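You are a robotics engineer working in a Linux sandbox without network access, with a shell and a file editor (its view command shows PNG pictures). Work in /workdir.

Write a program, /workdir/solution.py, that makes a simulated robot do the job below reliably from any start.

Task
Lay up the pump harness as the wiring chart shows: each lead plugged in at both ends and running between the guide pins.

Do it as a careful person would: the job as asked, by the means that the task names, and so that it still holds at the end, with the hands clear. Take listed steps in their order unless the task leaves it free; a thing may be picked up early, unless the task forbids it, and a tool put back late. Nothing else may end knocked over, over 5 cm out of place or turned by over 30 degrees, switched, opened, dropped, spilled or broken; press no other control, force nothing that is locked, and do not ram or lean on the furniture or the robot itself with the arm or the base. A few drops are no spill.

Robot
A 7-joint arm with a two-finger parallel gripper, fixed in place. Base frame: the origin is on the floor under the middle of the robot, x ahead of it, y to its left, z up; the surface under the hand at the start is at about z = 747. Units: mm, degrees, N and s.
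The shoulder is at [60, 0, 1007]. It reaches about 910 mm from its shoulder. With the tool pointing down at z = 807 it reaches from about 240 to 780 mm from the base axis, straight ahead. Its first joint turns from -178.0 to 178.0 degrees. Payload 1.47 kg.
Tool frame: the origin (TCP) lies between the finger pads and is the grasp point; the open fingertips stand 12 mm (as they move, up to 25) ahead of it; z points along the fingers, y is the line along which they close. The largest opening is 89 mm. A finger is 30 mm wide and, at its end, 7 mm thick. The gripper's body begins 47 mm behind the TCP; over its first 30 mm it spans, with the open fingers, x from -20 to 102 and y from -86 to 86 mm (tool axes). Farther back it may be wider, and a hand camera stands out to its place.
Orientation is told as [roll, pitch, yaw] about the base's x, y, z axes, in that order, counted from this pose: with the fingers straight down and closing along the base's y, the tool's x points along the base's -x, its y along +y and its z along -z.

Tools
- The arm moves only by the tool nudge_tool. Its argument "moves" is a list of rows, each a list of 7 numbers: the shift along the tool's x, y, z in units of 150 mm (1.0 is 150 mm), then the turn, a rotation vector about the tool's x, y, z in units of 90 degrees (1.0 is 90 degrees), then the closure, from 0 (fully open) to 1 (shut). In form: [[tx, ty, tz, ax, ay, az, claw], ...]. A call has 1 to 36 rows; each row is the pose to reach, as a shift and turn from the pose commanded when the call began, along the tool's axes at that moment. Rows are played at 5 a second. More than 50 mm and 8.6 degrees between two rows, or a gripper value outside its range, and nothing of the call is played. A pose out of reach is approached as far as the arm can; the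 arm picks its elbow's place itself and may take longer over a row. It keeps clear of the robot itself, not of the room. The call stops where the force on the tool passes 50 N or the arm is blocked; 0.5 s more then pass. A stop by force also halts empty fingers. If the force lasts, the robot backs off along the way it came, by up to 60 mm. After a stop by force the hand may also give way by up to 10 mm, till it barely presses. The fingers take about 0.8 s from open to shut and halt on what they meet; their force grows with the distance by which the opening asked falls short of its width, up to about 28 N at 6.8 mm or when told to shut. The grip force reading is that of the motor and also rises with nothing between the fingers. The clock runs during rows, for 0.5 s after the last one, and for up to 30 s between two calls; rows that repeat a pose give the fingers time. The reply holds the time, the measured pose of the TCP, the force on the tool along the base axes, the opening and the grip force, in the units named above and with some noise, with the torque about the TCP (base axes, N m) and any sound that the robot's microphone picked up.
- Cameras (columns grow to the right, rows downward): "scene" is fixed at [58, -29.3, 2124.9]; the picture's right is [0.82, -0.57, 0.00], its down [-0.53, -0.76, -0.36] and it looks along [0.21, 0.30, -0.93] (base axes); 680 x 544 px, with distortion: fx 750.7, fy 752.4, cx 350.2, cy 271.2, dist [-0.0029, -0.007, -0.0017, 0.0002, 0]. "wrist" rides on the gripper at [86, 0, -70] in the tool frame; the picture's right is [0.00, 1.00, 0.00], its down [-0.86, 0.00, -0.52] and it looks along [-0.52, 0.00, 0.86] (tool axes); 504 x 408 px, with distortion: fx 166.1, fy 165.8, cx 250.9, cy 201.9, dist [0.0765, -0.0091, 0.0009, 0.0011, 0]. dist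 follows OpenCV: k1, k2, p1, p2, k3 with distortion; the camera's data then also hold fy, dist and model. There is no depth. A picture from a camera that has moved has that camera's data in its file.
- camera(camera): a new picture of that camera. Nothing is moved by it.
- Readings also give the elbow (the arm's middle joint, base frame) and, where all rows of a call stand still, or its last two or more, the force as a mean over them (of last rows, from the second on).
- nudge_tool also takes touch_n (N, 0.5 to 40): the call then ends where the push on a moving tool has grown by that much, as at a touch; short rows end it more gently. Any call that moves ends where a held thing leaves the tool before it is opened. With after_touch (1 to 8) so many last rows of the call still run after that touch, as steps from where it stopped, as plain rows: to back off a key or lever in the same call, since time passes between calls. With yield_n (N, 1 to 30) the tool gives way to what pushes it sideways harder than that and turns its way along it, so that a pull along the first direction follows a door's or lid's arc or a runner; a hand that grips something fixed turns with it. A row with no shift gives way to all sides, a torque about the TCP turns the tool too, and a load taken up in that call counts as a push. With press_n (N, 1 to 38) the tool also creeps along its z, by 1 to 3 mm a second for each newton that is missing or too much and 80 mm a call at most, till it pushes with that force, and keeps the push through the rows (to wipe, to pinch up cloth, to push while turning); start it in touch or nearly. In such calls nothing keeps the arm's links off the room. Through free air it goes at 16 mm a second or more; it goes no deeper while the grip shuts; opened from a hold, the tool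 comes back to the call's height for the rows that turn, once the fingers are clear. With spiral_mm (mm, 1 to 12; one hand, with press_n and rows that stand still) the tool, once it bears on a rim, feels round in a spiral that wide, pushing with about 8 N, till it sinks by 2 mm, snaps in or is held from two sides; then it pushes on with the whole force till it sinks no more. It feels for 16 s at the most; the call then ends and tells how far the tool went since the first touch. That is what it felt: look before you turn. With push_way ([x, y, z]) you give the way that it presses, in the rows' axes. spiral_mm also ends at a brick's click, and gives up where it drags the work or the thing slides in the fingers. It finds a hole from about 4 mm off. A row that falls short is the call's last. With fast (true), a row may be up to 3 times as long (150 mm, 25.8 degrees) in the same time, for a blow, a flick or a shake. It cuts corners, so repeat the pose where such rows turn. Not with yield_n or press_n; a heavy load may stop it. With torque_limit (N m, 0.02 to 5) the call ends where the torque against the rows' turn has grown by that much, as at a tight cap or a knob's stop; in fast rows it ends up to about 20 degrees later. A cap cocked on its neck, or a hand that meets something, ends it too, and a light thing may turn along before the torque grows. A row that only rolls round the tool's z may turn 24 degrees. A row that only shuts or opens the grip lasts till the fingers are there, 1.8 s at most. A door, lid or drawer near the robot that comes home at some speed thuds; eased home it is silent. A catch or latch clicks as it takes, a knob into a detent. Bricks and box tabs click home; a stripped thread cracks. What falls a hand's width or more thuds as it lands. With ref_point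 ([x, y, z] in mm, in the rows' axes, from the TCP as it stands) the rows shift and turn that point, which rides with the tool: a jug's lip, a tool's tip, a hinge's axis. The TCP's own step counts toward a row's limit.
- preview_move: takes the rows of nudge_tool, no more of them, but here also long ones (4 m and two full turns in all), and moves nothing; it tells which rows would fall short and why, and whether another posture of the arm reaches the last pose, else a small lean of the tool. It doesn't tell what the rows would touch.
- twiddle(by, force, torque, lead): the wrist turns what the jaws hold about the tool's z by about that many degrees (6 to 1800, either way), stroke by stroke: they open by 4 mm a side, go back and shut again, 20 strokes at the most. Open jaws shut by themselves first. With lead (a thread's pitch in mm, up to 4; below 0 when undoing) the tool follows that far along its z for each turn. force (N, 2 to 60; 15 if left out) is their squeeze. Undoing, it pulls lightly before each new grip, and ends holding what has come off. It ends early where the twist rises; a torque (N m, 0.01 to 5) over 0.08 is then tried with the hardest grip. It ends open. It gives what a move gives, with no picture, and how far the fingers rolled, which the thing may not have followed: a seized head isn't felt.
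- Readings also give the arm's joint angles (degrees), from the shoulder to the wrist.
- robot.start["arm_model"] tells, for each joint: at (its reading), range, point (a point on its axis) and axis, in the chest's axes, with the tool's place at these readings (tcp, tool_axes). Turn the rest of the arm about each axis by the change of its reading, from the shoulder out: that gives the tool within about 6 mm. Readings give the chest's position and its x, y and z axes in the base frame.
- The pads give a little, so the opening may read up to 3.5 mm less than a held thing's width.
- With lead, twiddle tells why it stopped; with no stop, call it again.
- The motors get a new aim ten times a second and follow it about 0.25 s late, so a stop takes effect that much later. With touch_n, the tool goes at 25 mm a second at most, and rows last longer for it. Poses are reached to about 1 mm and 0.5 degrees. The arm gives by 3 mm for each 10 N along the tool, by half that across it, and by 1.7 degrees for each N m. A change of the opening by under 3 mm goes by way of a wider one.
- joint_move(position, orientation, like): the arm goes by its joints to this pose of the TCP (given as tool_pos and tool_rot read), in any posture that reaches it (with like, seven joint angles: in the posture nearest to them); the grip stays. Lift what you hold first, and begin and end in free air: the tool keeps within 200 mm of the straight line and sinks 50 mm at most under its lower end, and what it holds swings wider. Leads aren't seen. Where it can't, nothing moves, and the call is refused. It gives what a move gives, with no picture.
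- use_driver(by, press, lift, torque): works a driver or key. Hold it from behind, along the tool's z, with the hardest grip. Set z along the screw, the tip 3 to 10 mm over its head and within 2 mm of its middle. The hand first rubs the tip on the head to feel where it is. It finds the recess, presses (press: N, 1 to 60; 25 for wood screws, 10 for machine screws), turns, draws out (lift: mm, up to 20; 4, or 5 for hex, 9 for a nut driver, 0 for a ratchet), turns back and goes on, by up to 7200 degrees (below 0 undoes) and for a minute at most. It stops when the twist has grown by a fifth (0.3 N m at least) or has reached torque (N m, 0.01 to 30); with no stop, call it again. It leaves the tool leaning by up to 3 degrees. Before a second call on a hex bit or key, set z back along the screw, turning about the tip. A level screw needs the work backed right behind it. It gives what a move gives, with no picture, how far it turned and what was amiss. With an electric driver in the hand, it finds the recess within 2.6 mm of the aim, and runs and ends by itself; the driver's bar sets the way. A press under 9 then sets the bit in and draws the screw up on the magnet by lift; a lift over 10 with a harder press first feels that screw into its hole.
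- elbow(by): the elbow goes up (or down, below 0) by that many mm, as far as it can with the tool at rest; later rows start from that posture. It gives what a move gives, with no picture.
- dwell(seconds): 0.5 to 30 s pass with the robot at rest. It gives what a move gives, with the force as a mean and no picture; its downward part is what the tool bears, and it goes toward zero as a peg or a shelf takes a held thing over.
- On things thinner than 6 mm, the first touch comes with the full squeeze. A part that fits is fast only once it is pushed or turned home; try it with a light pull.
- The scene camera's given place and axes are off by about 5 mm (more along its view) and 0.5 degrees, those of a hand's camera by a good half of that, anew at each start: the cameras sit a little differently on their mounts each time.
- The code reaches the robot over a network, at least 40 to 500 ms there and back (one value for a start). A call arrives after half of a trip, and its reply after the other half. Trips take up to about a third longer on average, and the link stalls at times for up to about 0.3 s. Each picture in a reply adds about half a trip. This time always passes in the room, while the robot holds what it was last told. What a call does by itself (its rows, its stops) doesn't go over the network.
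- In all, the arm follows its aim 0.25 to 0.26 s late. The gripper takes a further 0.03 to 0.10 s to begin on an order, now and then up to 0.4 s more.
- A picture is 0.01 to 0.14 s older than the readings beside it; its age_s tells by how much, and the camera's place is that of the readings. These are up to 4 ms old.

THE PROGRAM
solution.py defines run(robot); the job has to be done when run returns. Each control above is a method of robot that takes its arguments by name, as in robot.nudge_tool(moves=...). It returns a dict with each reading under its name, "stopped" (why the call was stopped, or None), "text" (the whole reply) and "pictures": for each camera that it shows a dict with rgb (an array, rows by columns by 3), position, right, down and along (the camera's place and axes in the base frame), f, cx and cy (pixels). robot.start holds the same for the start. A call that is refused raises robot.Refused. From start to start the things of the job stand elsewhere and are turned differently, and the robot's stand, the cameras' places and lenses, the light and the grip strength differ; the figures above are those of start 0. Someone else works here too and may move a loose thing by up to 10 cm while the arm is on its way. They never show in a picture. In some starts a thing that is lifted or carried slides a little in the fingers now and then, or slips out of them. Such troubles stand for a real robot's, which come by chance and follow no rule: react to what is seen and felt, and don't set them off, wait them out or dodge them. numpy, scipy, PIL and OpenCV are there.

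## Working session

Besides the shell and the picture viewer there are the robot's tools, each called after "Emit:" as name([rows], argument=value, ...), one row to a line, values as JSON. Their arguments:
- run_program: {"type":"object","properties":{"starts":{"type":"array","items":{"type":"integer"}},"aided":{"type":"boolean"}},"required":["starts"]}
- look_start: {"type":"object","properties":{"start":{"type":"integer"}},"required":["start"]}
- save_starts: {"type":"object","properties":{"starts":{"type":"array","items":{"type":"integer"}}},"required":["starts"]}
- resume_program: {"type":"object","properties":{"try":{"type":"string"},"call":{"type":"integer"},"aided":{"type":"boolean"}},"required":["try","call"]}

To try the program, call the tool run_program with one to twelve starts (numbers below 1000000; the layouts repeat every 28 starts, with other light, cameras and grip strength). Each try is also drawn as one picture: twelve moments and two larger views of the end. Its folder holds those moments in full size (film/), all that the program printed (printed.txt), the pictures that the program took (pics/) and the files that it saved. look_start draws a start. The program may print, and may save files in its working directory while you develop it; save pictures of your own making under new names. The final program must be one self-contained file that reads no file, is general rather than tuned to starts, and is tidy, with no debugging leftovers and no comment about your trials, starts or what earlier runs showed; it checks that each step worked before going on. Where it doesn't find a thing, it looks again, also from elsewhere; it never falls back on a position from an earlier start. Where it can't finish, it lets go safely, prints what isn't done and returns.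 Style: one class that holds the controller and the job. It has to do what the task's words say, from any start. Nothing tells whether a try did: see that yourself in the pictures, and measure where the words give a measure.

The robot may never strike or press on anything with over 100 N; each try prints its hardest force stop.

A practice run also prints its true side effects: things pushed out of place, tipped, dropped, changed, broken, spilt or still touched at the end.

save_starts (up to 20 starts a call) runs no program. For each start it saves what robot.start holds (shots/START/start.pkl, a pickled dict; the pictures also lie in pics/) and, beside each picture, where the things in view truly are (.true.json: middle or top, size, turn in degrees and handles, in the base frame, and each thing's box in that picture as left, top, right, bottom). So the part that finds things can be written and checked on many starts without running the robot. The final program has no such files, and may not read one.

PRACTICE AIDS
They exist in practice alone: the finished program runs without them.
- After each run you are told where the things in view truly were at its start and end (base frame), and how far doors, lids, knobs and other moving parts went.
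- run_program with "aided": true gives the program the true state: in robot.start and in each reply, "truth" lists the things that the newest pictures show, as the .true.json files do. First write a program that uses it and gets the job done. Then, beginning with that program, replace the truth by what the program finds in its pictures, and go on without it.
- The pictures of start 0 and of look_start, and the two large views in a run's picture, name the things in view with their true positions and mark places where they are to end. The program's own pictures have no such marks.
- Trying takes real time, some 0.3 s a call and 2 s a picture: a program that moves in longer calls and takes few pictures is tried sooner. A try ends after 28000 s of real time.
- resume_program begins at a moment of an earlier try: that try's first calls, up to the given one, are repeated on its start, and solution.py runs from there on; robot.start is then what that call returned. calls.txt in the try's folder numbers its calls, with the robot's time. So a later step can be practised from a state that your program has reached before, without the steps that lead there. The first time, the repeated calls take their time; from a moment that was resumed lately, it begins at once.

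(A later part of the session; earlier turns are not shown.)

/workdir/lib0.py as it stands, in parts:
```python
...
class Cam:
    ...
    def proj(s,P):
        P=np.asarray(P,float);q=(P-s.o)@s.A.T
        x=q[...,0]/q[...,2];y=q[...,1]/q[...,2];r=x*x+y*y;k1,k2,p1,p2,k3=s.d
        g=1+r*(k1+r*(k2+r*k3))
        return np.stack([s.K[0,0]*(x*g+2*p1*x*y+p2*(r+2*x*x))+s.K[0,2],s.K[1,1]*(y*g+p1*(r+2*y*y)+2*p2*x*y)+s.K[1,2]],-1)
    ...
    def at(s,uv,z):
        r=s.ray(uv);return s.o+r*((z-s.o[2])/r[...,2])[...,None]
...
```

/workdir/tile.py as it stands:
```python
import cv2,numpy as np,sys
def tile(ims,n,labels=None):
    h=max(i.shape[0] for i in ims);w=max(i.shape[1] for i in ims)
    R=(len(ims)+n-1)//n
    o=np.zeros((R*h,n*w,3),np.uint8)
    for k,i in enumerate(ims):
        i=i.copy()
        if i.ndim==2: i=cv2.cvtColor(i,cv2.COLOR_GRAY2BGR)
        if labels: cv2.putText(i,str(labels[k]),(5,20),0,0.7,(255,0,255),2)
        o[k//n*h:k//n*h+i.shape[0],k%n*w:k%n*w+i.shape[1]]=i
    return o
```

Emit:
run_program(starts=[4], aided=true)

```text
start 4: the program ran to its end; ended at 26 s after 28 calls; force stops 2, the hardest at 71 N; side effects: none; picture: runs/004_start4/film.png
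truly, at the start (base frame, mm): red harness lead middle [444.0, 287.0, 743.0]; red harness plug middle [311.0, 285.0, 746.0], turned -80.0 degrees; red harness plug middle [318.0, 241.0, 746.0], turned -80.0 degrees; blue harness lead middle [506.0, -259.0, 743.0]; blue harness plug middle [369.0, -265.0, 746.0], turned -67.0 degrees; blue harness plug middle [387.0, -305.0, 746.0], turned -67.0 degrees; yellow harness lead middle [585.0, -416.0, 743.0]; yellow harness plug middle [459.0, -371.0, 746.0], turned -100.0 degrees; yellow harness plug middle [452.0, -415.0, 746.0], turned -100.0 degrees; green harness lead middle [555.0, 395.0, 743.0]; green harness plug middle [424.0, 369.0, 746.0], turned -69.0 degrees; green harness plug middle [439.0, 328.0, 746.0], turned -69.0 degrees; black harness lead middle [436.0, 175.0, 743.0]; black harness plug middle [302.0, 182.0, 746.0], turned -83.0 degrees; black harness plug middle [307.0, 138.0, 746.0], turned -83.0 degrees
truly, at the end (base frame, mm): red harness lead middle [444.0, 287.0, 743.0]; red harness plug middle [311.0, 285.0, 746.0], turned -80.0 degrees; red harness plug middle [318.0, 241.0, 746.0], turned -80.0 degrees; blue harness lead middle [506.0, -259.0, 743.0]; blue harness plug middle [369.0, -265.0, 746.0], turned -67.0 degrees; blue harness plug middle [387.0, -305.0, 746.0], turned -67.0 degrees; yellow harness lead middle [585.0, -416.0, 743.0]; yellow harness plug middle [459.0, -371.0, 746.0], turned -100.0 degrees; yellow harness plug middle [452.0, -415.0, 746.0], turned -100.0 degrees; green harness lead middle [555.0, 395.0, 743.0]; green harness plug middle [424.0, 369.0, 746.0], turned -69.0 degrees; green harness plug middle [439.0, 328.0, 746.0], turned -69.0 degrees; black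 harness lead middle [436.0, 175.0, 743.0]; black harness plug middle [302.0, 182.0, 746.0], turned -83.0 degrees; black harness plug middle [307.0, 138.0, 746.0], turned -83.0 degrees
 allow a turn about the tool's z of: [270.0, -80.0] ; chest position: [0.1, -0.0, 1007.0] ; chest axes: [[1.0, 0.0, 0.0], [0.0, 1.0, 0.0], [0.0, 0.0, 1.0]] ; stops so far: 2, the hardest at 71 N []
snap 10 wrist real 1.3 None
GO 2 {} real 0.5 want [305. 182. 775.] [0. 0. 7.] | clock: 21.0 ; tool_pos: [302.8, 182.0, 777.2] ; tool_rot: [-0.5, 1.3, 7.5] ; contact_force: [0.3, -0.1, 0.5] ; ft_torque: [-0.02, 0.0, 0.01] ; opening: 88.6 ; grip_force: 0.1 ; joint angles: [117.9, -94.7, -85.9, 153.8, -87.2, 96.6, -95.7] ; elbow: [242.9, -233.8, 987.2] ; joints allow a turn about the tool's z of: [270.0, -80.0] ; chest position: [0.1, -0.0, 1007.0] ; chest axes: [[1.0, 0.0, 0.0], [0.0, 1.0, 0.0], [0.0, 0.0, 1.0]] ; stops so far: 2, the hardest at 71 N []
snap 11 wrist real 0.7 None
GO 1 {} real 0.8 want [305. 182. 775.] [0. 0. 7.] | clock: 22.6 ; tool_pos: [302.7, 181.7, 777.4] ; tool_rot: [-0.3, 1.2, 7.5] ; contact_force: [0.0, -0.9, 0.2] ; mean force: [-0.16, -0.3, -0.03] ; ft_torque: [0.02, -0.01, 0.0] ; opening: 35.1 ; grip_force: 0.1 ; joint angles: [117.7, -95.5, -85.9, 153.9, -87.5, 97.2, -95.8] ; elbow: [239.7, -233.8, 980.5] ; joints allow a turn about the tool's z of: [270.0, -80.0] ; chest position: [0.1, -0.0, 1007.0] ; chest axes: [[1.0, 0.0, 0.0], [0.0, 1.0, 0.0], [0.0, 0.0, 1.0]] ; stops so far: 2, the hardest at 71 N []
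snap 12 wrist real 0.7 None
GO 1 {} real 0.8 want [305. 182. 775.] [0. 0. 7.] | clock: 23.9 ; tool_pos: [302.8, 181.8, 777.4] ; tool_rot: [-0.3, 1.2, 7.5] ; contact_force: [-0.5, 0.2, 0.4] ; mean force: [-0.3, 0.25, 0.06] ; ft_torque: [0.0, -0.01, 0.01] ; opening: 0.0 ; grip_force: 20.4 ; joint angles: [117.8, -95.5, -85.9, 153.9, -87.5, 97.2, -95.8] ; elbow: [239.7, -233.8, 980.5] ; joints allow a turn about the tool's z of: [270.0, -80.0] ; chest position: [0.1, -0.0, 1007.0] ; chest axes: [[1.0, 0.0, 0.0], [0.0, 1.0, 0.0], [0.0, 0.0, 1.0]] ; stops so far: 2, the hardest at 71 N []
snap 13 wrist real 0.7 None
GO 4 {} real 1.5 want [305. 182. 900.] [0. 0. 7.] | clock: 25.8 ; tool_pos: [305.4, 182.3, 902.9] ; tool_rot: [-0.2, 1.2, 7.4] ; contact_force: [0.1, -0.5, -0.2] ; ft_torque: [0.01, 0.02, 0.0] ; opening: 88.9 ; grip_force: 0.0 ; joint angles: [123.9, -90.3, -62.2, 146.2, -65.3, 105.7, -93.9] ; elbow: [260.1, -216.4, 1029.9] ; joints allow a turn about the tool's z of: [360.0, -90.0] ; chest position: [0.1, -0.0, 1007.0] ; chest axes: [[1.0, 0.0, 0.0], [0.0, 1.0, 0.0], [0.0, 0.0, 1.0]] ; stops so far: 2, the hardest at 71 N []
```

```bash
ls /workdir/runs/* /workdir/runs/*/pics
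```

```text
/workdir/runs/002_start1:
pics

/workdir/runs/002_start1/pics:
000_scene.json
000_scene.png
000_wrist.json
000_wrist.png

/workdir/runs/004_start4:
calls.txt
film
film.png
p01_wrist.pkl
p02_scene.pkl
p03_wrist.pkl
p04_wrist.pkl
p05_wrist.pkl
p06_wrist.pkl
p07_wrist.pkl
p08_wrist.pkl
p09_wrist.pkl
p10_wrist.pkl
p11_wrist.pkl
p12_wrist.pkl
p13_wrist.pkl
pics
printed.txt
solution.py

/workdir/runs/004_start4/pics:
000_scene.json
000_scene.png
000_wrist.json
000_wrist.png
002_wrist.json
002_wrist.png
003_scene.json
003_scene.png
005_wrist.json
005_wrist.png
007_wrist.json
007_wrist.png
009_wrist.json
009_wrist.png
012_wrist.json
012_wrist.png
014_wrist.json
014_wrist.png
016_wrist.json
016_wrist.png
020_wrist.json
020_wrist.png
024_wrist.json
024_wrist.png
026_wrist.json
026_wrist.png
028_wrist.json
028_wrist.png
030_wrist.json
030_wrist.png
```

```bash
cd /workdir; cut -c1-620 runs/004_start4/printed.txt | sed 's/chest position.*chest axes[^;]*//' | tail -n +2; python3 -c "
from tile import *
import glob
f=sorted(glob.glob('runs/004_start4/pics/*wrist.png'))[1:]
cv2.imwrite('v/a.png',tile([cv2.imread(x) for x in f],4,[x[-13:-10] for x in f]))"
```

```text
GO 6 {} real 0.9 want [485.  -50.  903.7] [ 0.  21.2  0. ] | clock: 1.8 ; tool_pos: [485.2, -50.3, 903.5] ; tool_rot: [-0.1, 21.4, 0.2] ; contact_force: [0.5, -0.2, -0.4] ; ft_torque: [-0.05, 0.01, 0.0] ; opening: 88.7 ; grip_force: 0.1 ; joint angles: [109.5, -43.1, -98.8, 107.2, -36.6, 91.1, -156.2] ; elbow: [177.5, -177.5, 1213.3] ; joints allow a turn about the tool's z of: [350.0, -40.0] ; 
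snap 1 wrist real 1.2 None
snap 2 scene real 1.1 None
GO 2 {} real 0.6 want [500.8 -50.  834.7] [ 0.  11.1  0. ] | clock: 3.1 ; tool_pos: [501.8, -50.2, 834.2] ; tool_rot: [0.0, 11.6, 0.3] ; contact_force: [-0.2, 0.6, -0.2] ; ft_torque: [-0.04, -0.02, 0.01] ; opening: 88.7 ; grip_force: 0.0 ; joint angles: [106.4, -46.7, -101.5, 117.5, -46.9, 73.7, -152.2] ; elbow: [169.6, -194.6, 1197.9] ; joints allow a turn about the tool's z of: [360.0, -30.0] ; 
snap 3 wrist real 0.9 None
GO 4 {} real 0.8 want [500.8  83.  814.7] [ 0.  11.2  0. ] | clock: 4.7 ; tool_pos: [500.7, 82.2, 814.4] ; tool_rot: [0.0, 11.2, 0.0] ; contact_force: [0.0, -0.1, 0.0] ; ft_torque: [0.02, 0.04, 0.03] ; opening: 88.7 ; grip_force: 0.1 ; joint angles: [123.7, -47.9, -104.8, 118.1, -46.3, 69.1, -136.9] ; elbow: [228.3, -161.8, 1192.9] ; joints allow a turn about the tool's z of: [340.0, -50.0] ; 
snap 4 wrist real 0.8 None
GO 7 {} real 1.6 want [ 500.8 -179.   814.7] [ 0.  11.2  0. ] | clock: 6.9 ; tool_pos: [502.4, -91.5, 813.6] ; tool_rot: [2.6, 10.7, 2.4] ; contact_force: [1.5, 5.1, -2.0] ; ft_torque: [-0.05, 0.02, -0.11] ; opening: 88.7 ; grip_force: 0.3 ; joint angles: [102.6, -50.0, -104.0, 116.9, -49.5, 71.8, -158.8] ; elbow: [158.0, -214.3, 1185.1] ; joints allow a turn about the tool's z of: [360.0, -20.0] ; ; stops so far: 1, the hardest at 71 N ; stopped in row 7: the force on the tool passed its lim
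snap 5 wrist real 1.0 None
GO 12 {} real 0.9 want [ 476. -150.  860.] [ 0.  0. 90.] | clock: 8.8 ; tool_pos: [493.5, -113.8, 830.4] ; tool_rot: [3.6, 6.7, 32.2] ; contact_force: [-0.6, 0.1, 0.2] ; ft_torque: [-0.01, -0.01, 0.01] ; opening: 88.7 ; grip_force: 0.1 ; joint angles: [98.9, -98.9, -73.8, 117.6, -86.3, 114.8, -175.3] ; elbow: [152.7, -279.9, 976.8] ; out of reach, approached as far as the arm can: row 5 (row 5: joint 7 at its end (1 is at the shoulder); short by 6.0 mm and 7.0 degrees) ; joints allow a turn about the tool's z of: [350.0, 0.0] ; 
snap 6 wrist real 1.3 None
GO 4 {} real 0.6 want [ 476. -130.  835.] [  0. -25.  90.] | clock: 9.8 ; tool_pos: [494.0, -112.5, 828.2] ; tool_rot: [3.6, 4.9, 31.9] ; contact_force: [-0.1, 1.0, 0.3] ; ft_torque: [-0.01, -0.03, 0.01] ; opening: 88.7 ; grip_force: 0.1 ; joint angles: [98.5, -102.8, -72.3, 118.9, -88.9, 116.2, -175.2] ; elbow: [149.3, -281.1, 957.2] ; out of reach, approached as far as the arm can: row 1 (row 1: joint 7 at its end (1 is at the shoulder); short by 5.0 mm and 4.0 degrees) ; joints allow a turn about the tool's z of: [350.0, 0.0] ; 
snap 7 wrist real 0.8 None
GO 4 {} real 0.5 want [ 476. -110.  830.] [  0. -50.  90.] | clock: 10.7 ; tool_pos: [495.2, -110.4, 826.2] ; tool_rot: [3.4, 2.0, 31.5] ; contact_force: [0.9, -0.1, -0.5] ; ft_torque: [0.01, 0.0, -0.01] ; opening: 88.7 ; grip_force: 0.1 ; joint angles: [95.5, -101.3, -74.1, 121.1, -88.0, 111.0, -175.4] ; elbow: [141.8, -282.5, 967.4] ; out of reach, approached as far as the arm can: row 1 (row 1: joint 7 at its end (1 is at the shoulder); short by 3.0 mm and 3.0 degrees) ; joints allow a turn about the tool's z of: [350.0, 0.0] ; 
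snap 8 wrist real 0.7 None
GO 13 {} real 1.5 want [420. -50. 900.] [ -0. -20.  -0.] | clock: 14.1 ; tool_pos: [544.9, -14.7, 825.1] ; tool_rot: [-52.9, -8.9, -42.9] ; contact_force: [0.1, -0.2, 0.3] ; ft_torque: [0.02, 0.02, -0.01] ; opening: 88.7 ; grip_force: 0.0 ; joint angles: [152.5, -79.5, -98.9, 76.9, -84.5, 137.0, -87.5] ; elbow: [340.7, -88.3, 1050.2] ; joints allow a turn about the tool's z of: [260.0, -80.0] ; ; stops so far: 1, the hardest at 71 N []
GO 3 {} real 1.5 want [410. -50. 830.] [  0. -40.   0.] | clock: 15.7 ; tool_pos: [501.4, -30.7, 794.3] ; tool_rot: [-52.9, -23.7, -31.7] ; contact_force: [0.9, 0.1, 2.9] ; ft_torque: [0.06, -0.08, -0.01] ; opening: 89.4 ; grip_force: 0.1 ; joint angles: [141.2, -78.1, -100.3, 106.3, -92.3, 132.5, -74.2] ; elbow: [317.0, -142.3, 1059.5] ; joints allow a turn about the tool's z of: [250.0, -100.0] ; ; stops so far: 2, the hardest at 71 N ; stopped in row 3: the force on the tool passed its limit at 50 N (the readi
snap 9 wrist real 2.8 None
GO 10 {} real 1.2 want [380. 160. 900.] [-0.  0. -0.] | clock: 18.6 ; tool_pos: [379.8, 160.4, 901.1] ; tool_rot: [-0.5, 0.9, 0.5] ; contact_force: [0.6, 0.5, -1.1] ; ft_torque: [-0.01, -0.02, -0.01] ; opening: 88.6 ; grip_force: 0.1 ; joint angles: [125.3, -95.6, -63.8, 136.7, -73.2, 112.5, -96.4] ; elbow: [271.0, -213.8, 1004.0] ; joints allow a turn about the tool's z of: [310.0, -80.0] ; ; stops so far: 2, the hardest at 71 N []
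GO 3 {} real 0.6 want [330. 160. 800.] [-0.  0.  0.] | clock: 19.8 ; tool_pos: [328.5, 160.0, 802.6] ; tool_rot: [-0.5, 1.1, 0.3] ; contact_force: [-0.3, 0.9, 0.0] ; ft_torque: [-0.02, 0.02, -0.02] ; opening: 88.6 ; grip_force: 0.0 ; joint angles: [114.4, -95.0, -80.7, 151.6, -83.2, 99.3, -94.1] ; elbow: [227.3, -242.0, 987.2] ; joints allow a turn about the tool's z of: [270.0, -80.0] ; ; stops so far: 2, the hardest at 71 N []
snap 10 wrist real 1.3 None
GO 2 {} real 0.5 want [305. 182. 775.] [0. 0. 7.] | clock: 21.0 ; tool_pos: [302.8, 182.0, 777.2] ; tool_rot: [-0.5, 1.3, 7.5] ; contact_force: [0.3, -0.1, 0.5] ; ft_torque: [-0.02, 0.0, 0.01] ; opening: 88.6 ; grip_force: 0.1 ; joint angles: [117.9, -94.7, -85.9, 153.8, -87.2, 96.6, -95.7] ; elbow: [242.9, -233.8, 987.2] ; joints allow a turn about the tool's z of: [270.0, -80.0] ; ; stops so far: 2, the hardest at 71 N []
snap 11 wrist real 0.7 None
GO 1 {} real 0.8 want [305. 182. 775.] [0. 0. 7.] | clock: 22.6 ; tool_pos: [302.7, 181.7, 777.4] ; tool_rot: [-0.3, 1.2, 7.5] ; contact_force: [0.0, -0.9, 0.2] ; mean force: [-0.16, -0.3, -0.03] ; ft_torque: [0.02, -0.01, 0.0] ; opening: 35.1 ; grip_force: 0.1 ; joint angles: [117.7, -95.5, -85.9, 153.9, -87.5, 97.2, -95.8] ; elbow: [239.7, -233.8, 980.5] ; joints allow a turn about the tool's z of: [270.0, -80.0] ; ; stops so far: 2, the hardest at 71 N []
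snap 12 wrist real 0.7 None
GO 1 {} real 0.8 want [305. 182. 775.] [0. 0. 7.] | clock: 23.9 ; tool_pos: [302.8, 181.8, 777.4] ; tool_rot: [-0.3, 1.2, 7.5] ; contact_force: [-0.5, 0.2, 0.4] ; mean force: [-0.3, 0.25, 0.06] ; ft_torque: [0.0, -0.01, 0.01] ; opening: 0.0 ; grip_force: 20.4 ; joint angles: [117.8, -95.5, -85.9, 153.9, -87.5, 97.2, -95.8] ; elbow: [239.7, -233.8, 980.5] ; joints allow a turn about the tool's z of: [270.0, -80.0] ; ; stops so far: 2, the hardest at 71 N []
snap 13 wrist real 0.7 None
GO 4 {} real 1.5 want [305. 182. 900.] [0. 0. 7.] | clock: 25.8 ; tool_pos: [305.4, 182.3, 902.9] ; tool_rot: [-0.2, 1.2, 7.4] ; contact_force: [0.1, -0.5, -0.2] ; ft_torque: [0.01, 0.02, 0.0] ; opening: 88.9 ; grip_force: 0.0 ; joint angles: [123.9, -90.3, -62.2, 146.2, -65.3, 105.7, -93.9] ; elbow: [260.1, -216.4, 1029.9] ; joints allow a turn about the tool's z of: [360.0, -90.0] ; ; stops so far: 2, the hardest at 71 N []
```

View /workdir/v/a.png

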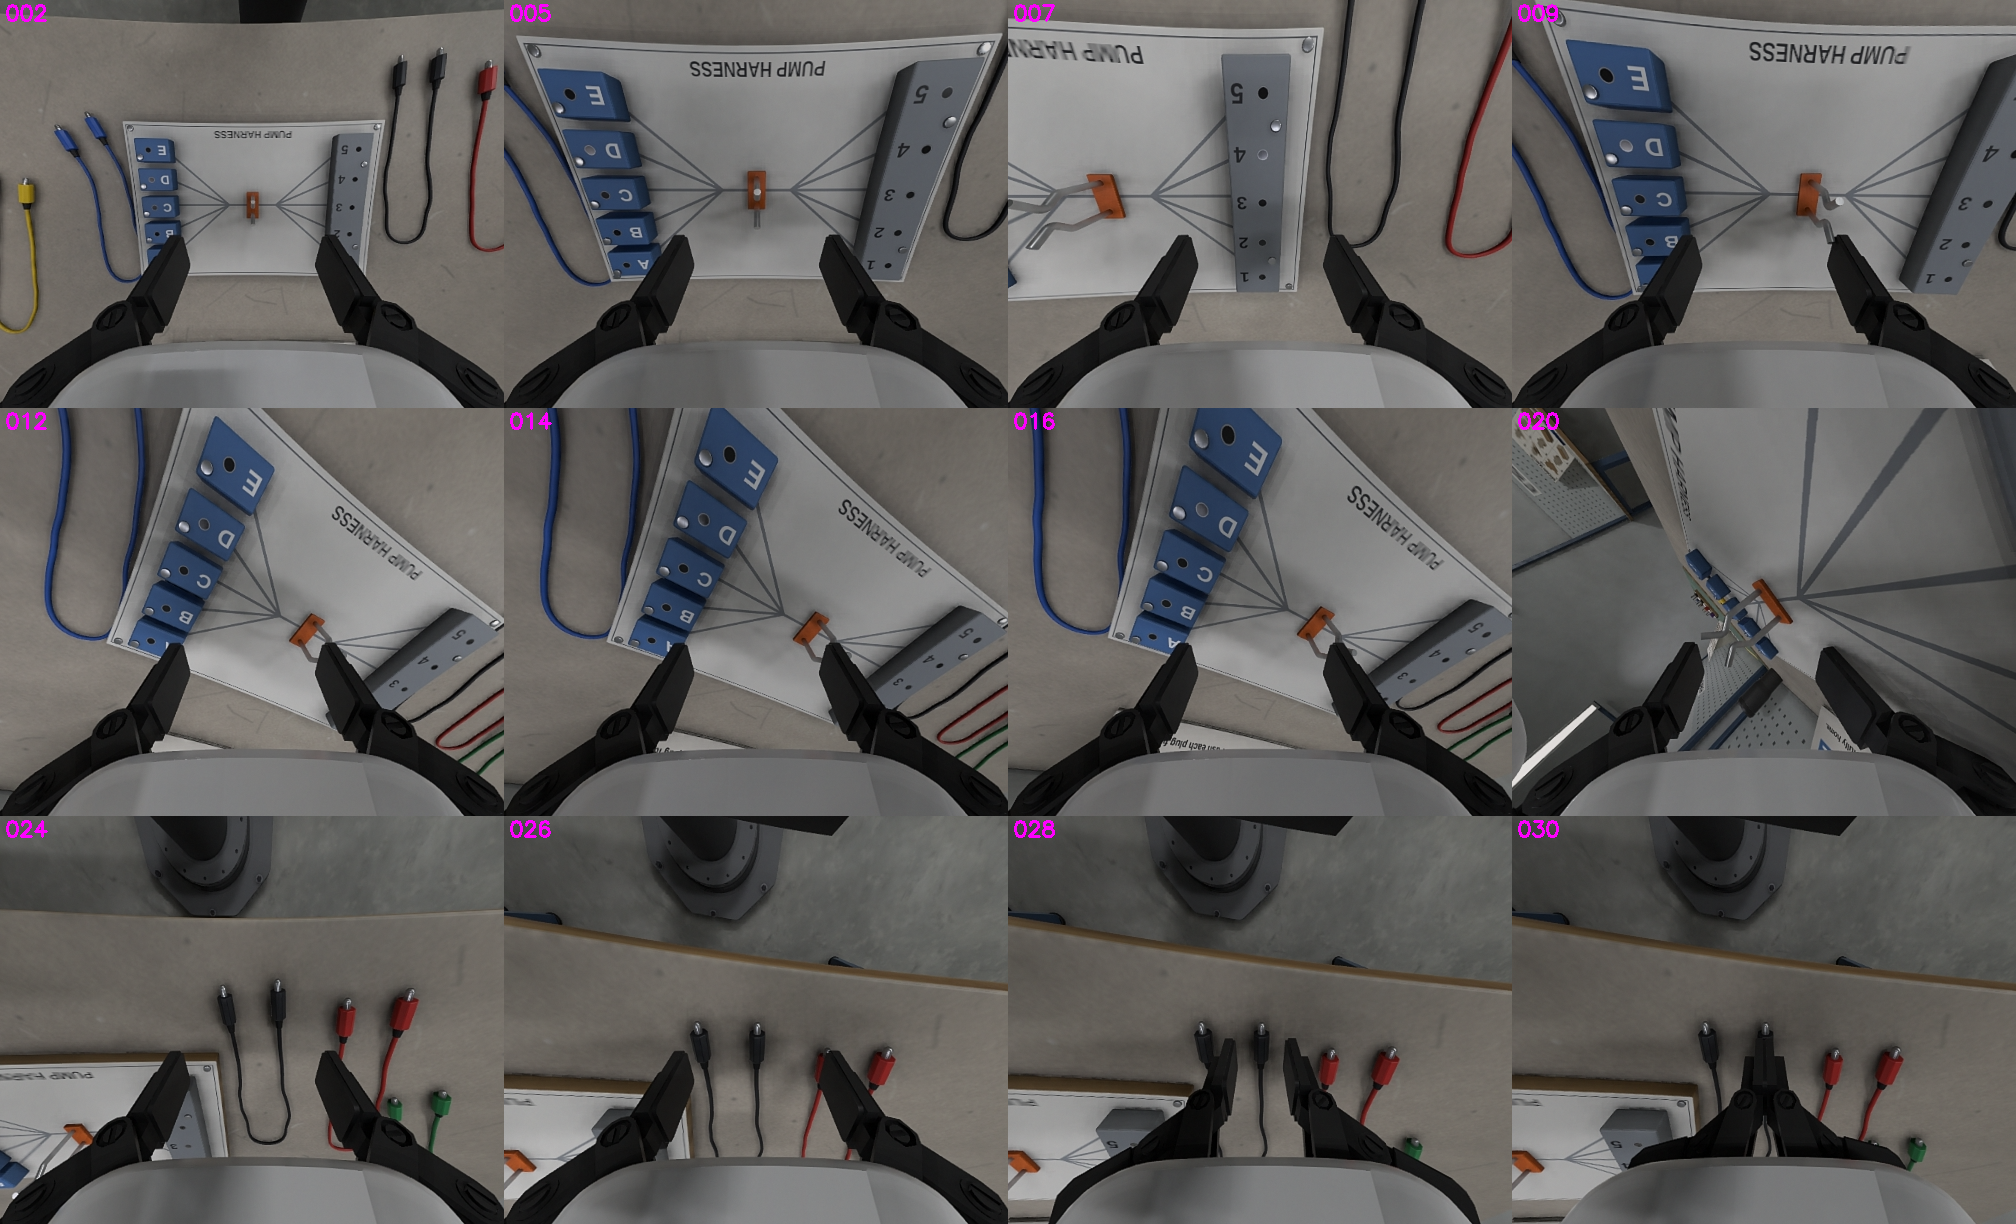

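View /workdir/runs/004_start4/film.png

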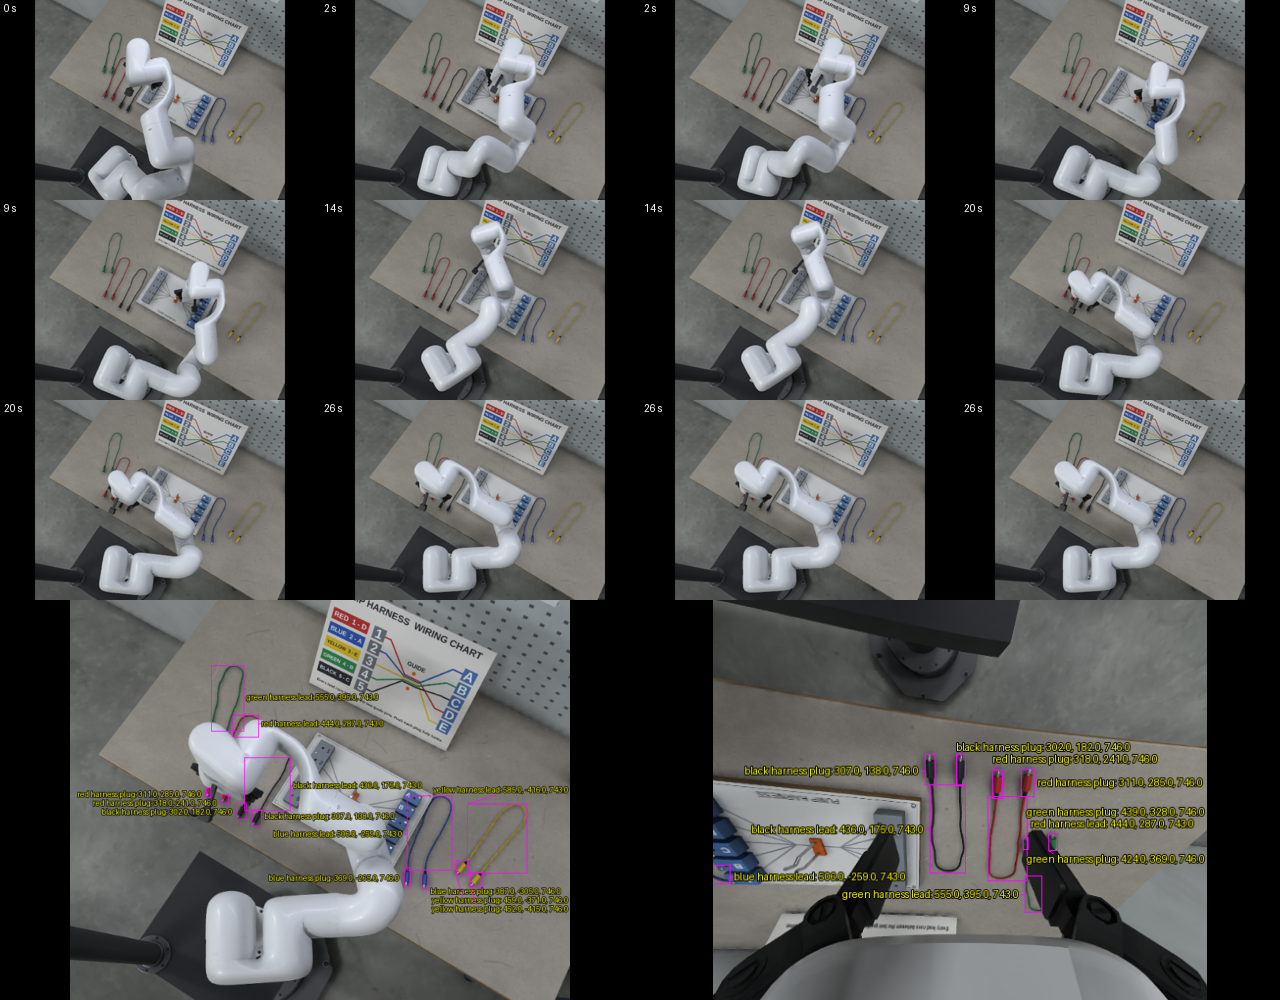

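```bash
cd /workdir; cat > zoom.py <<'E'
import cv2,numpy as np
from tile import tile
def zoom(f,x0,y0,x1,y1,k=6,g=1.5,grid=10):
    im=cv2.imread(f) if isinstance(f,str) else f
    c=cv2.resize(im[y0:y1,x0:x1],None,fx=k,fy=k,interpolation=cv2.INTER_CUBIC)
    c=np.clip(c*float(g),0,255).astype(np.uint8)
    if grid:
      for x in range((x0+grid-1)//grid*grid,x1,grid):
        X=int((x-x0+.5)*k);cv2.line(c,(X,0),(X,8),(0,255,255),1);cv2.putText(c,str(x),(X-12,20),0,.35,(0,255,255),1)
      for y in range((y0+grid-1)//grid*grid,y1,grid):
        Y=int((y-y0+.5)*k);cv2.line(c,(0,Y),(8,Y),(0,255,255),1);cv2.putText(c,str(y),(10,Y+4),0,.35,(0,255,255),1)
    return c
E
python3 -c "
from zoom import *
d='runs/004_start4/pics/'
cv2.imwrite('v/a.png',tile([zoom(d+'007_wrist.png',0,160,130,270),zoom(d+'020_wrist.png',170,160,300,270),zoom(d+'009_wrist.png',250,150,380,260),zoom(d+'024_wrist.png',260,155,390,265,g=2)],2))"
```

```text
(no output)
```

View /workdir/v/a.png

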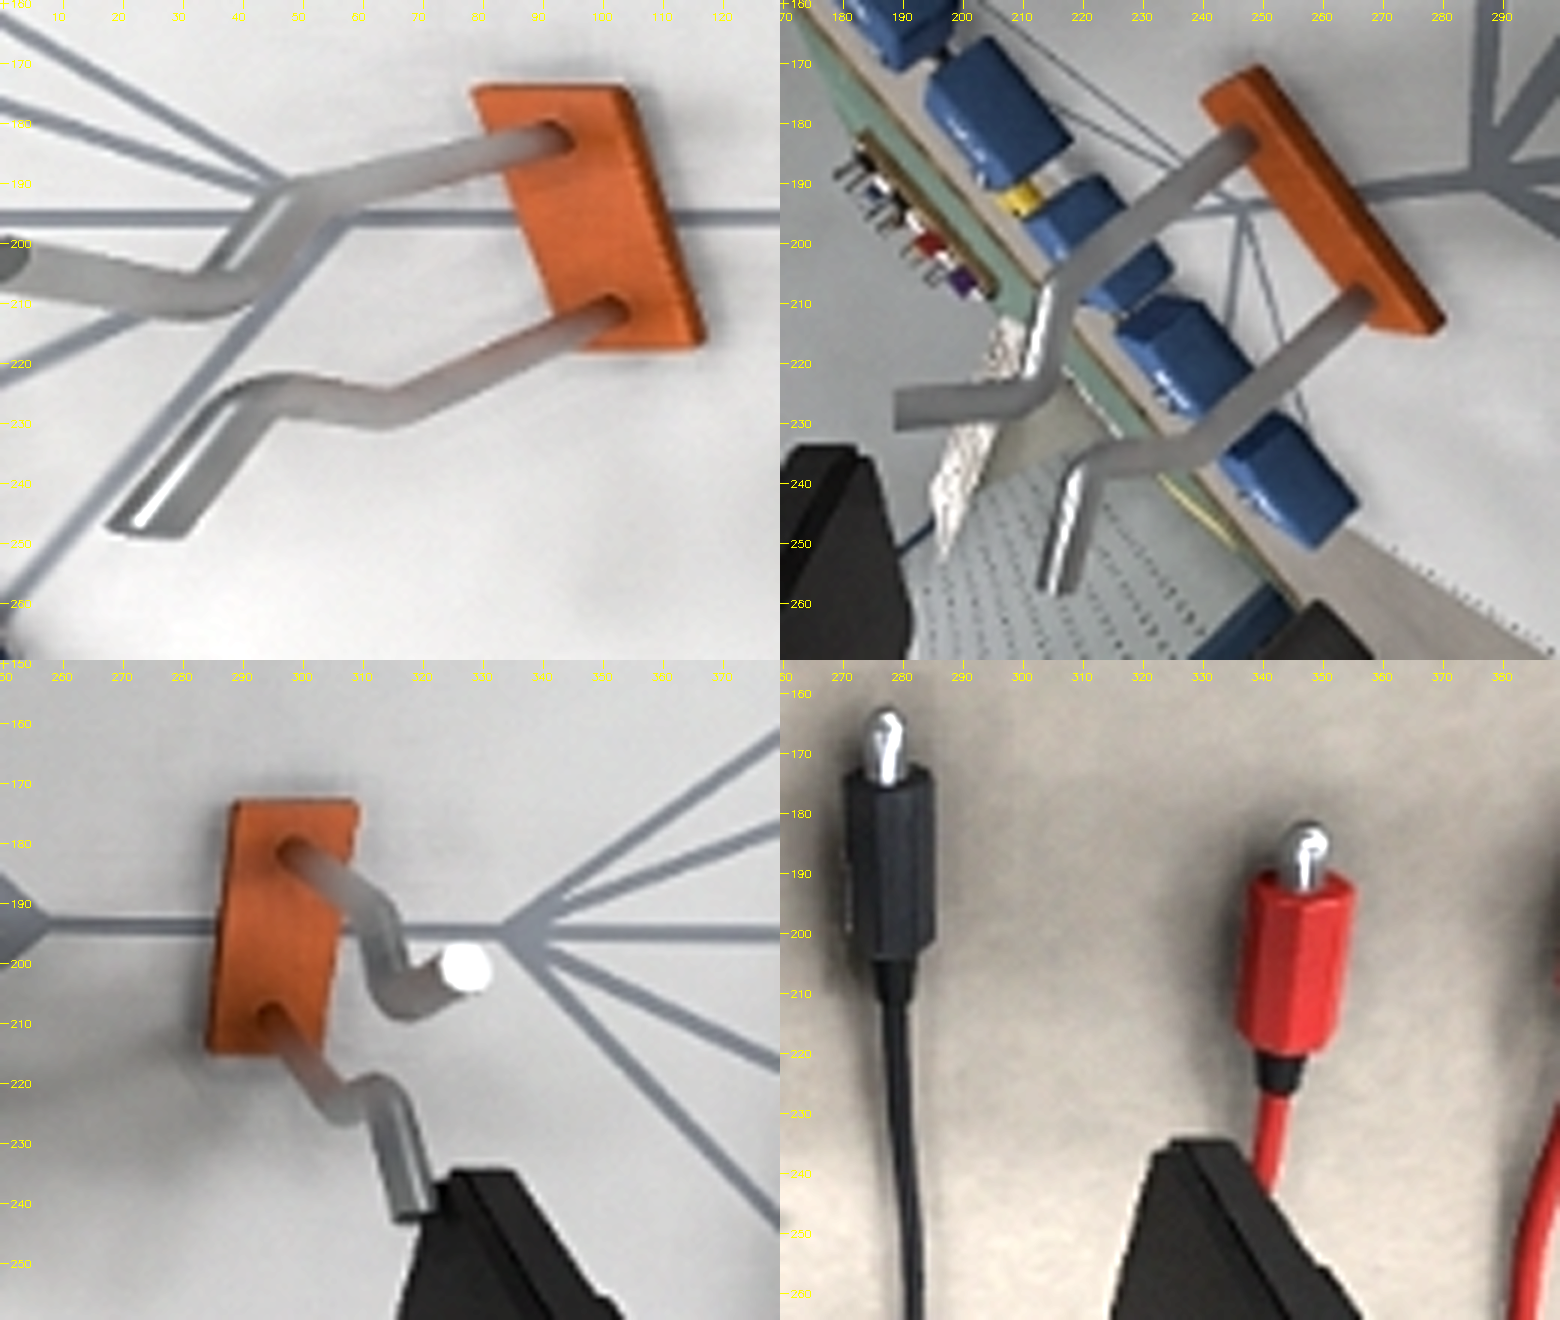

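```bash
cd /workdir; cat > m1.py <<'E'
from lib0 import *
import json
from scipy.optimize import least_squares
d='runs/004_start4/pics/'
C={n:Cam(json.load(open(d+f'{n:03d}_wrist.json'))) for n in (2,5,7,9,12,14,16,20,24,26,28,30)}
im={n:cv2.imread(d+f'{n:03d}_wrist.png') for n in C}
def cen(n,u,v,r=7):
    g=im[n].astype(float);p=g[v-r:v+r+1,u-r:u+r+1];bg=np.median(np.r_[p[0],p[-1],p[:,0],p[:,-1]],0)
    w=np.linalg.norm(p-bg,axis=2);w=np.clip(w/(0.6*w.max()),0,1);w[w<.4]=0
    y,x=np.mgrid[-r:r+1,-r:r+1];return (u+(w*x).sum()/w.sum(),v+(w*y).sum()/w.sum())
obs={'nb':{7:(92,182.5),20:(246,183),9:(298,181)},'nk':{7:(50,193),20:(215,207),9:(312,191)},'nn':{7:(35,208),20:(211,226),9:(317,206)},'nt':{20:(189,228),9:(327.5,200.5)},
'fb':{7:(101.5,211),20:(266,209.5),9:(295,209)},'fk':{7:(64,228),20:(239,235),9:(306,223)},'fn':{7:(46,225),20:(220,237),9:(313,222)},'ft':{7:(25,248),20:(215.5,258),9:(319,242)},
'pl0':{7:(78.5,174),9:(288.5,173),20:(240,176)},'pl1':{7:(103.5,174),9:(309.5,173),20:(248,170.5)},
'fanR':{7:(145,196),9:(335,194.5),20:(287.5,189.5)},'fanL':{7:(55,195.5),9:(255,193.5),20:(246.5,194)},
'bt':{24:(277.5,162),26:(253.5,206)}}
H={'5':{2:(359,149),5:(443,92),7:(255,93)},'4':{2:(356,179),5:(425,149),7:(254,155),9:(496,154)},'3':{2:(352,207),5:(406,195),7:(254,203),9:(475,204)},'2':{5:(390,233),7:(254,243),9:(454,244)},'1':{5:(384,266),7:(254,277),9:(437,279)},
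'E':{2:(148,149),5:(65,94),9:(94,75),12:(229,56)},'D':{2:(152,179),5:(86,150),9:(114,145),12:(203,116)},'C':{2:(155,208),5:(100,195),9:(131,198),12:(184,162)},'B':{5:(112,232),9:(143,242),12:(166,200)},'A':{5:(122,264),12:(150,232)}}
for k,o in H.items(): obs[k]={n:cen(n,*uv,r=5 if n==2 else 8) for n,uv in o.items()}
obs['c0']={2:(124,122),5:(12,36)};obs['c1']={2:(384,121),5:(497,34),7:(315,28)};obs['c2']={2:(366,276),5:(399,281),7:(290,292)};obs['c3']={5:(107,281),9:(121,293),12:(106,234)}
del obs['bt']
names=list(obs)
def cam(n,x):
    import copy
    c=copy.copy(C[n]);c.o=C[n].o+x[:3]@C[n].A;c.A=Rot.from_rotvec(np.radians(x[3:6])).as_matrix()@C[n].A;return c
def res(x):
    cs={n:cam(n,x) for n in C};r=[x[:3]/3,x[3:6]/.3]
    for i,k in enumerate(names):
        for n,uv in obs[k].items(): r.append((cs[n].proj(x[6+3*i:9+3*i])-uv)/.5)
    return np.concatenate(r)
x=np.r_[np.zeros(6),np.tile([476,-50,770.],len(names))]
s=least_squares(res,x,loss='soft_l1');x=s.x;print(x[:6],np.median(abs(s.fun)))
for i,k in enumerate(names): print(k,np.round(x[6+3*i:9+3*i],1),[round(float(np.linalg.norm(cam(n,x).proj(x[6+3*i:9+3*i])-uv)),1) for n,uv in obs[k].items()])
c=cam(24,x)
for nm,uv,z in (('tip',(277.5,162.3),746),('bodyfront top',(277.5,176),752),('bodyback top',(278,204.5),752),('boot end',(278.5,211),748),('pinL',(273.7,170),746),('pinR',(281,170),746),('cabL',(278,235),743),('cabR',(281.7,235),743),('bL',(270.3,188),746),('bR',(285,188),746)): print(nm,c.at(uv,z).round(1))
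c=cam(7,x)
print([c.at(u,772).round(1) for u in ((214,55),(283,55),(228,291),(272,291),(250,93),(260,93))])
E
python3 m1.py; python3 -c "
from zoom import *
d='runs/004_start4/pics/'
cv2.imwrite('v/a.png',tile([zoom(d+'007_wrist.png',190,20,330,300,k=4),zoom(d+'009_wrist.png',40,20,190,300,k=4),zoom(d+'028_wrist.png',180,190,320,370,k=4,g=2.5)],3))"
```

```text
Traceback (most recent call last):
  File "/workdir/m1.py", line 18, in <module>
    for k,o in H.items(): obs[k]={n:cen(n,*uv,r=5 if n==2 else 8) for n,uv in o.items()}
                                    ~~~^^^^^^^^^^^^^^^^^^^^^^^^^^
  File "/workdir/m1.py", line 10, in cen
    y,x=np.mgrid[-r:r+1,-r:r+1];return (u+(w*x).sum()/w.sum(),v+(w*y).sum()/w.sum())
                                           ~^~
ValueError: operands could not be broadcast together with shapes (17,16) (17,17) 
```

View /workdir/v/a.png

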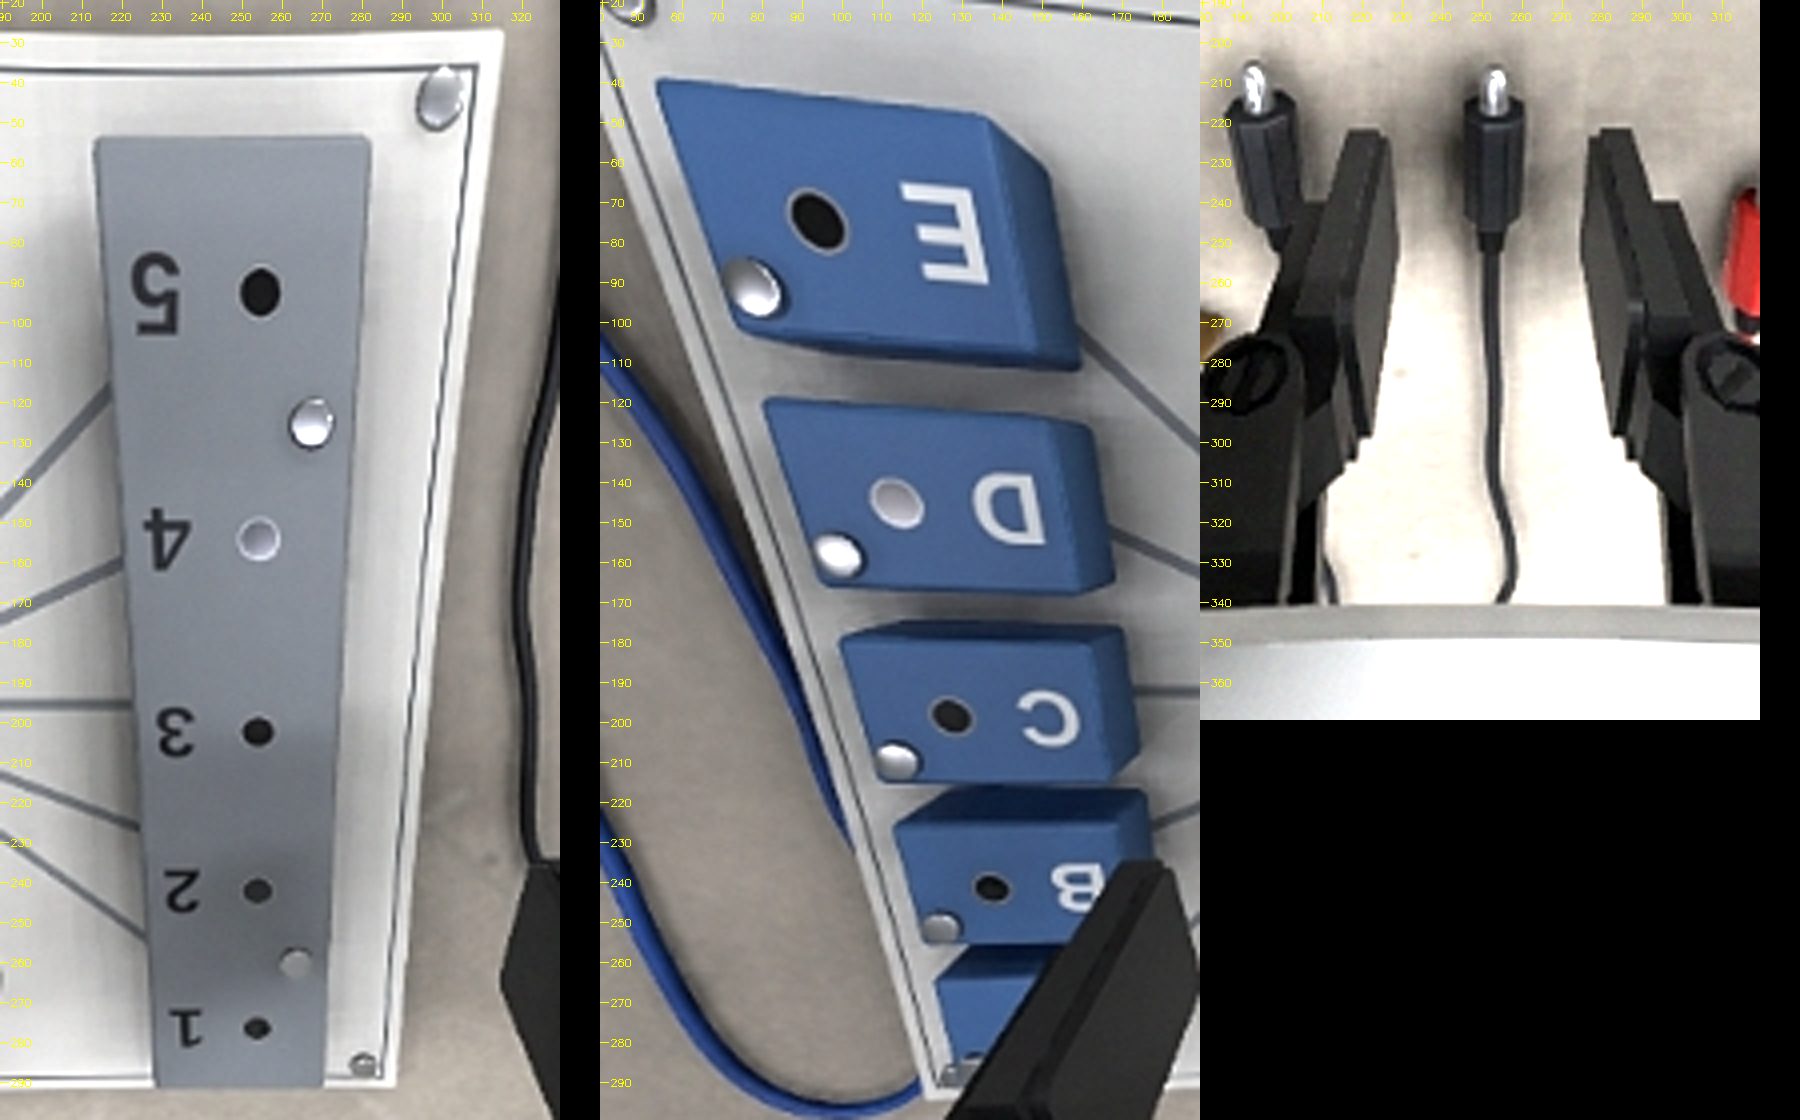

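```bash
cd /workdir; sed -i 's/,9:(496,154)//' m1.py; python3 m1.py
```

```text
[-1.12835982 -2.44306    -1.85584467 -0.13338607 -0.03450046 -0.25489963] 0.3069605653347196
nb [460.4 -49.9 759.2] [0.7, 0.7, 0.5]
nk [460.3 -49.6 788.8] [0.5, 1.0, 0.2]
nn [467.6 -49.4 799.3] [0.9, 0.8, 0.1]
nt [459.7 -49.4 810.6] [0.0, 0.0]
fb [486.4 -49.6 759.6] [0.3, 0.2, 0.1]
fk [486.5 -50.2 788.9] [0.3, 1.0, 1.1]
fn [479.6 -49.4 798.2] [0.5, 2.6, 0.6]
ft [487.7 -49.6 810.7] [0.1, 0.3, 0.2]
pl0 [453.9 -58.9 757.4] [0.1, 0.2, 0.2]
pl1 [453.5 -40.5 756.5] [0.4, 0.2, 0.4]
fanR [473.6 -13.  754.6] [0.5, 0.2, 0.2]
fanL [473.6 -87.  754.1] [0.2, 0.2, 0.2]
5 [397.4  85.1 773.9] [0.2, 0.1, 0.0]
4 [435.7  85.6 773.5] [0.1, 0.5, 0.6]
3 [473.4  85.2 774.1] [0.2, 0.2, 0.0, 0.1]
2 [511.3  85.2 774.1] [0.2, 0.2, 0.1]
1 [549.3  85.3 774.1] [0.1, 0.2, 0.2]
E [ 397.4 -186.1  771.8] [0.3, 0.1, 0.2, 0.1]
D [ 436.  -186.1  771.8] [0.2, 0.3, 0.7, 0.3]
C [ 474.  -185.7  773.1] [0.4, 1.3, 0.9, 0.2]
B [ 512.  -185.7  773.4] [1.2, 1.4, 0.1]
A [ 549.1 -185.3  774.9] [0.8, 0.5]
c0 [ 362.1 -218.2  759.8] [0.0, 0.0]
c1 [359.2 124.4 754.6] [1.2, 0.1, 0.3]
c2 [588.9 127.2 753.4] [0.8, 0.5, 1.0]
c3 [ 588.9 -225.6  752.8] [0.4, 0.7, 0.1]
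tip [278.5 180.  746. ]
bodyfront top [287.6 180.  752. ]
bodyback top [313.8 182.6 752. ]
boot end [323.1 184.3 748. ]
pinL [284.8 177.5 746. ]
pinR [284.8 183.3 746. ]
cabL [356.  187.2 743. ]
cabR [355.9 191.  743. ]
bL [300.9 175.7 746. ]
bR [300.8 188.3 746. ]
[array([378.4,  60.2, 772. ]), array([378.4, 102.1, 772. ]), array([568.7,  59.4, 772. ]), array([568.8, 103.6, 772. ]), array([397.1,  82. , 772. ]), array([397.1,  88.6, 772. ])]
```

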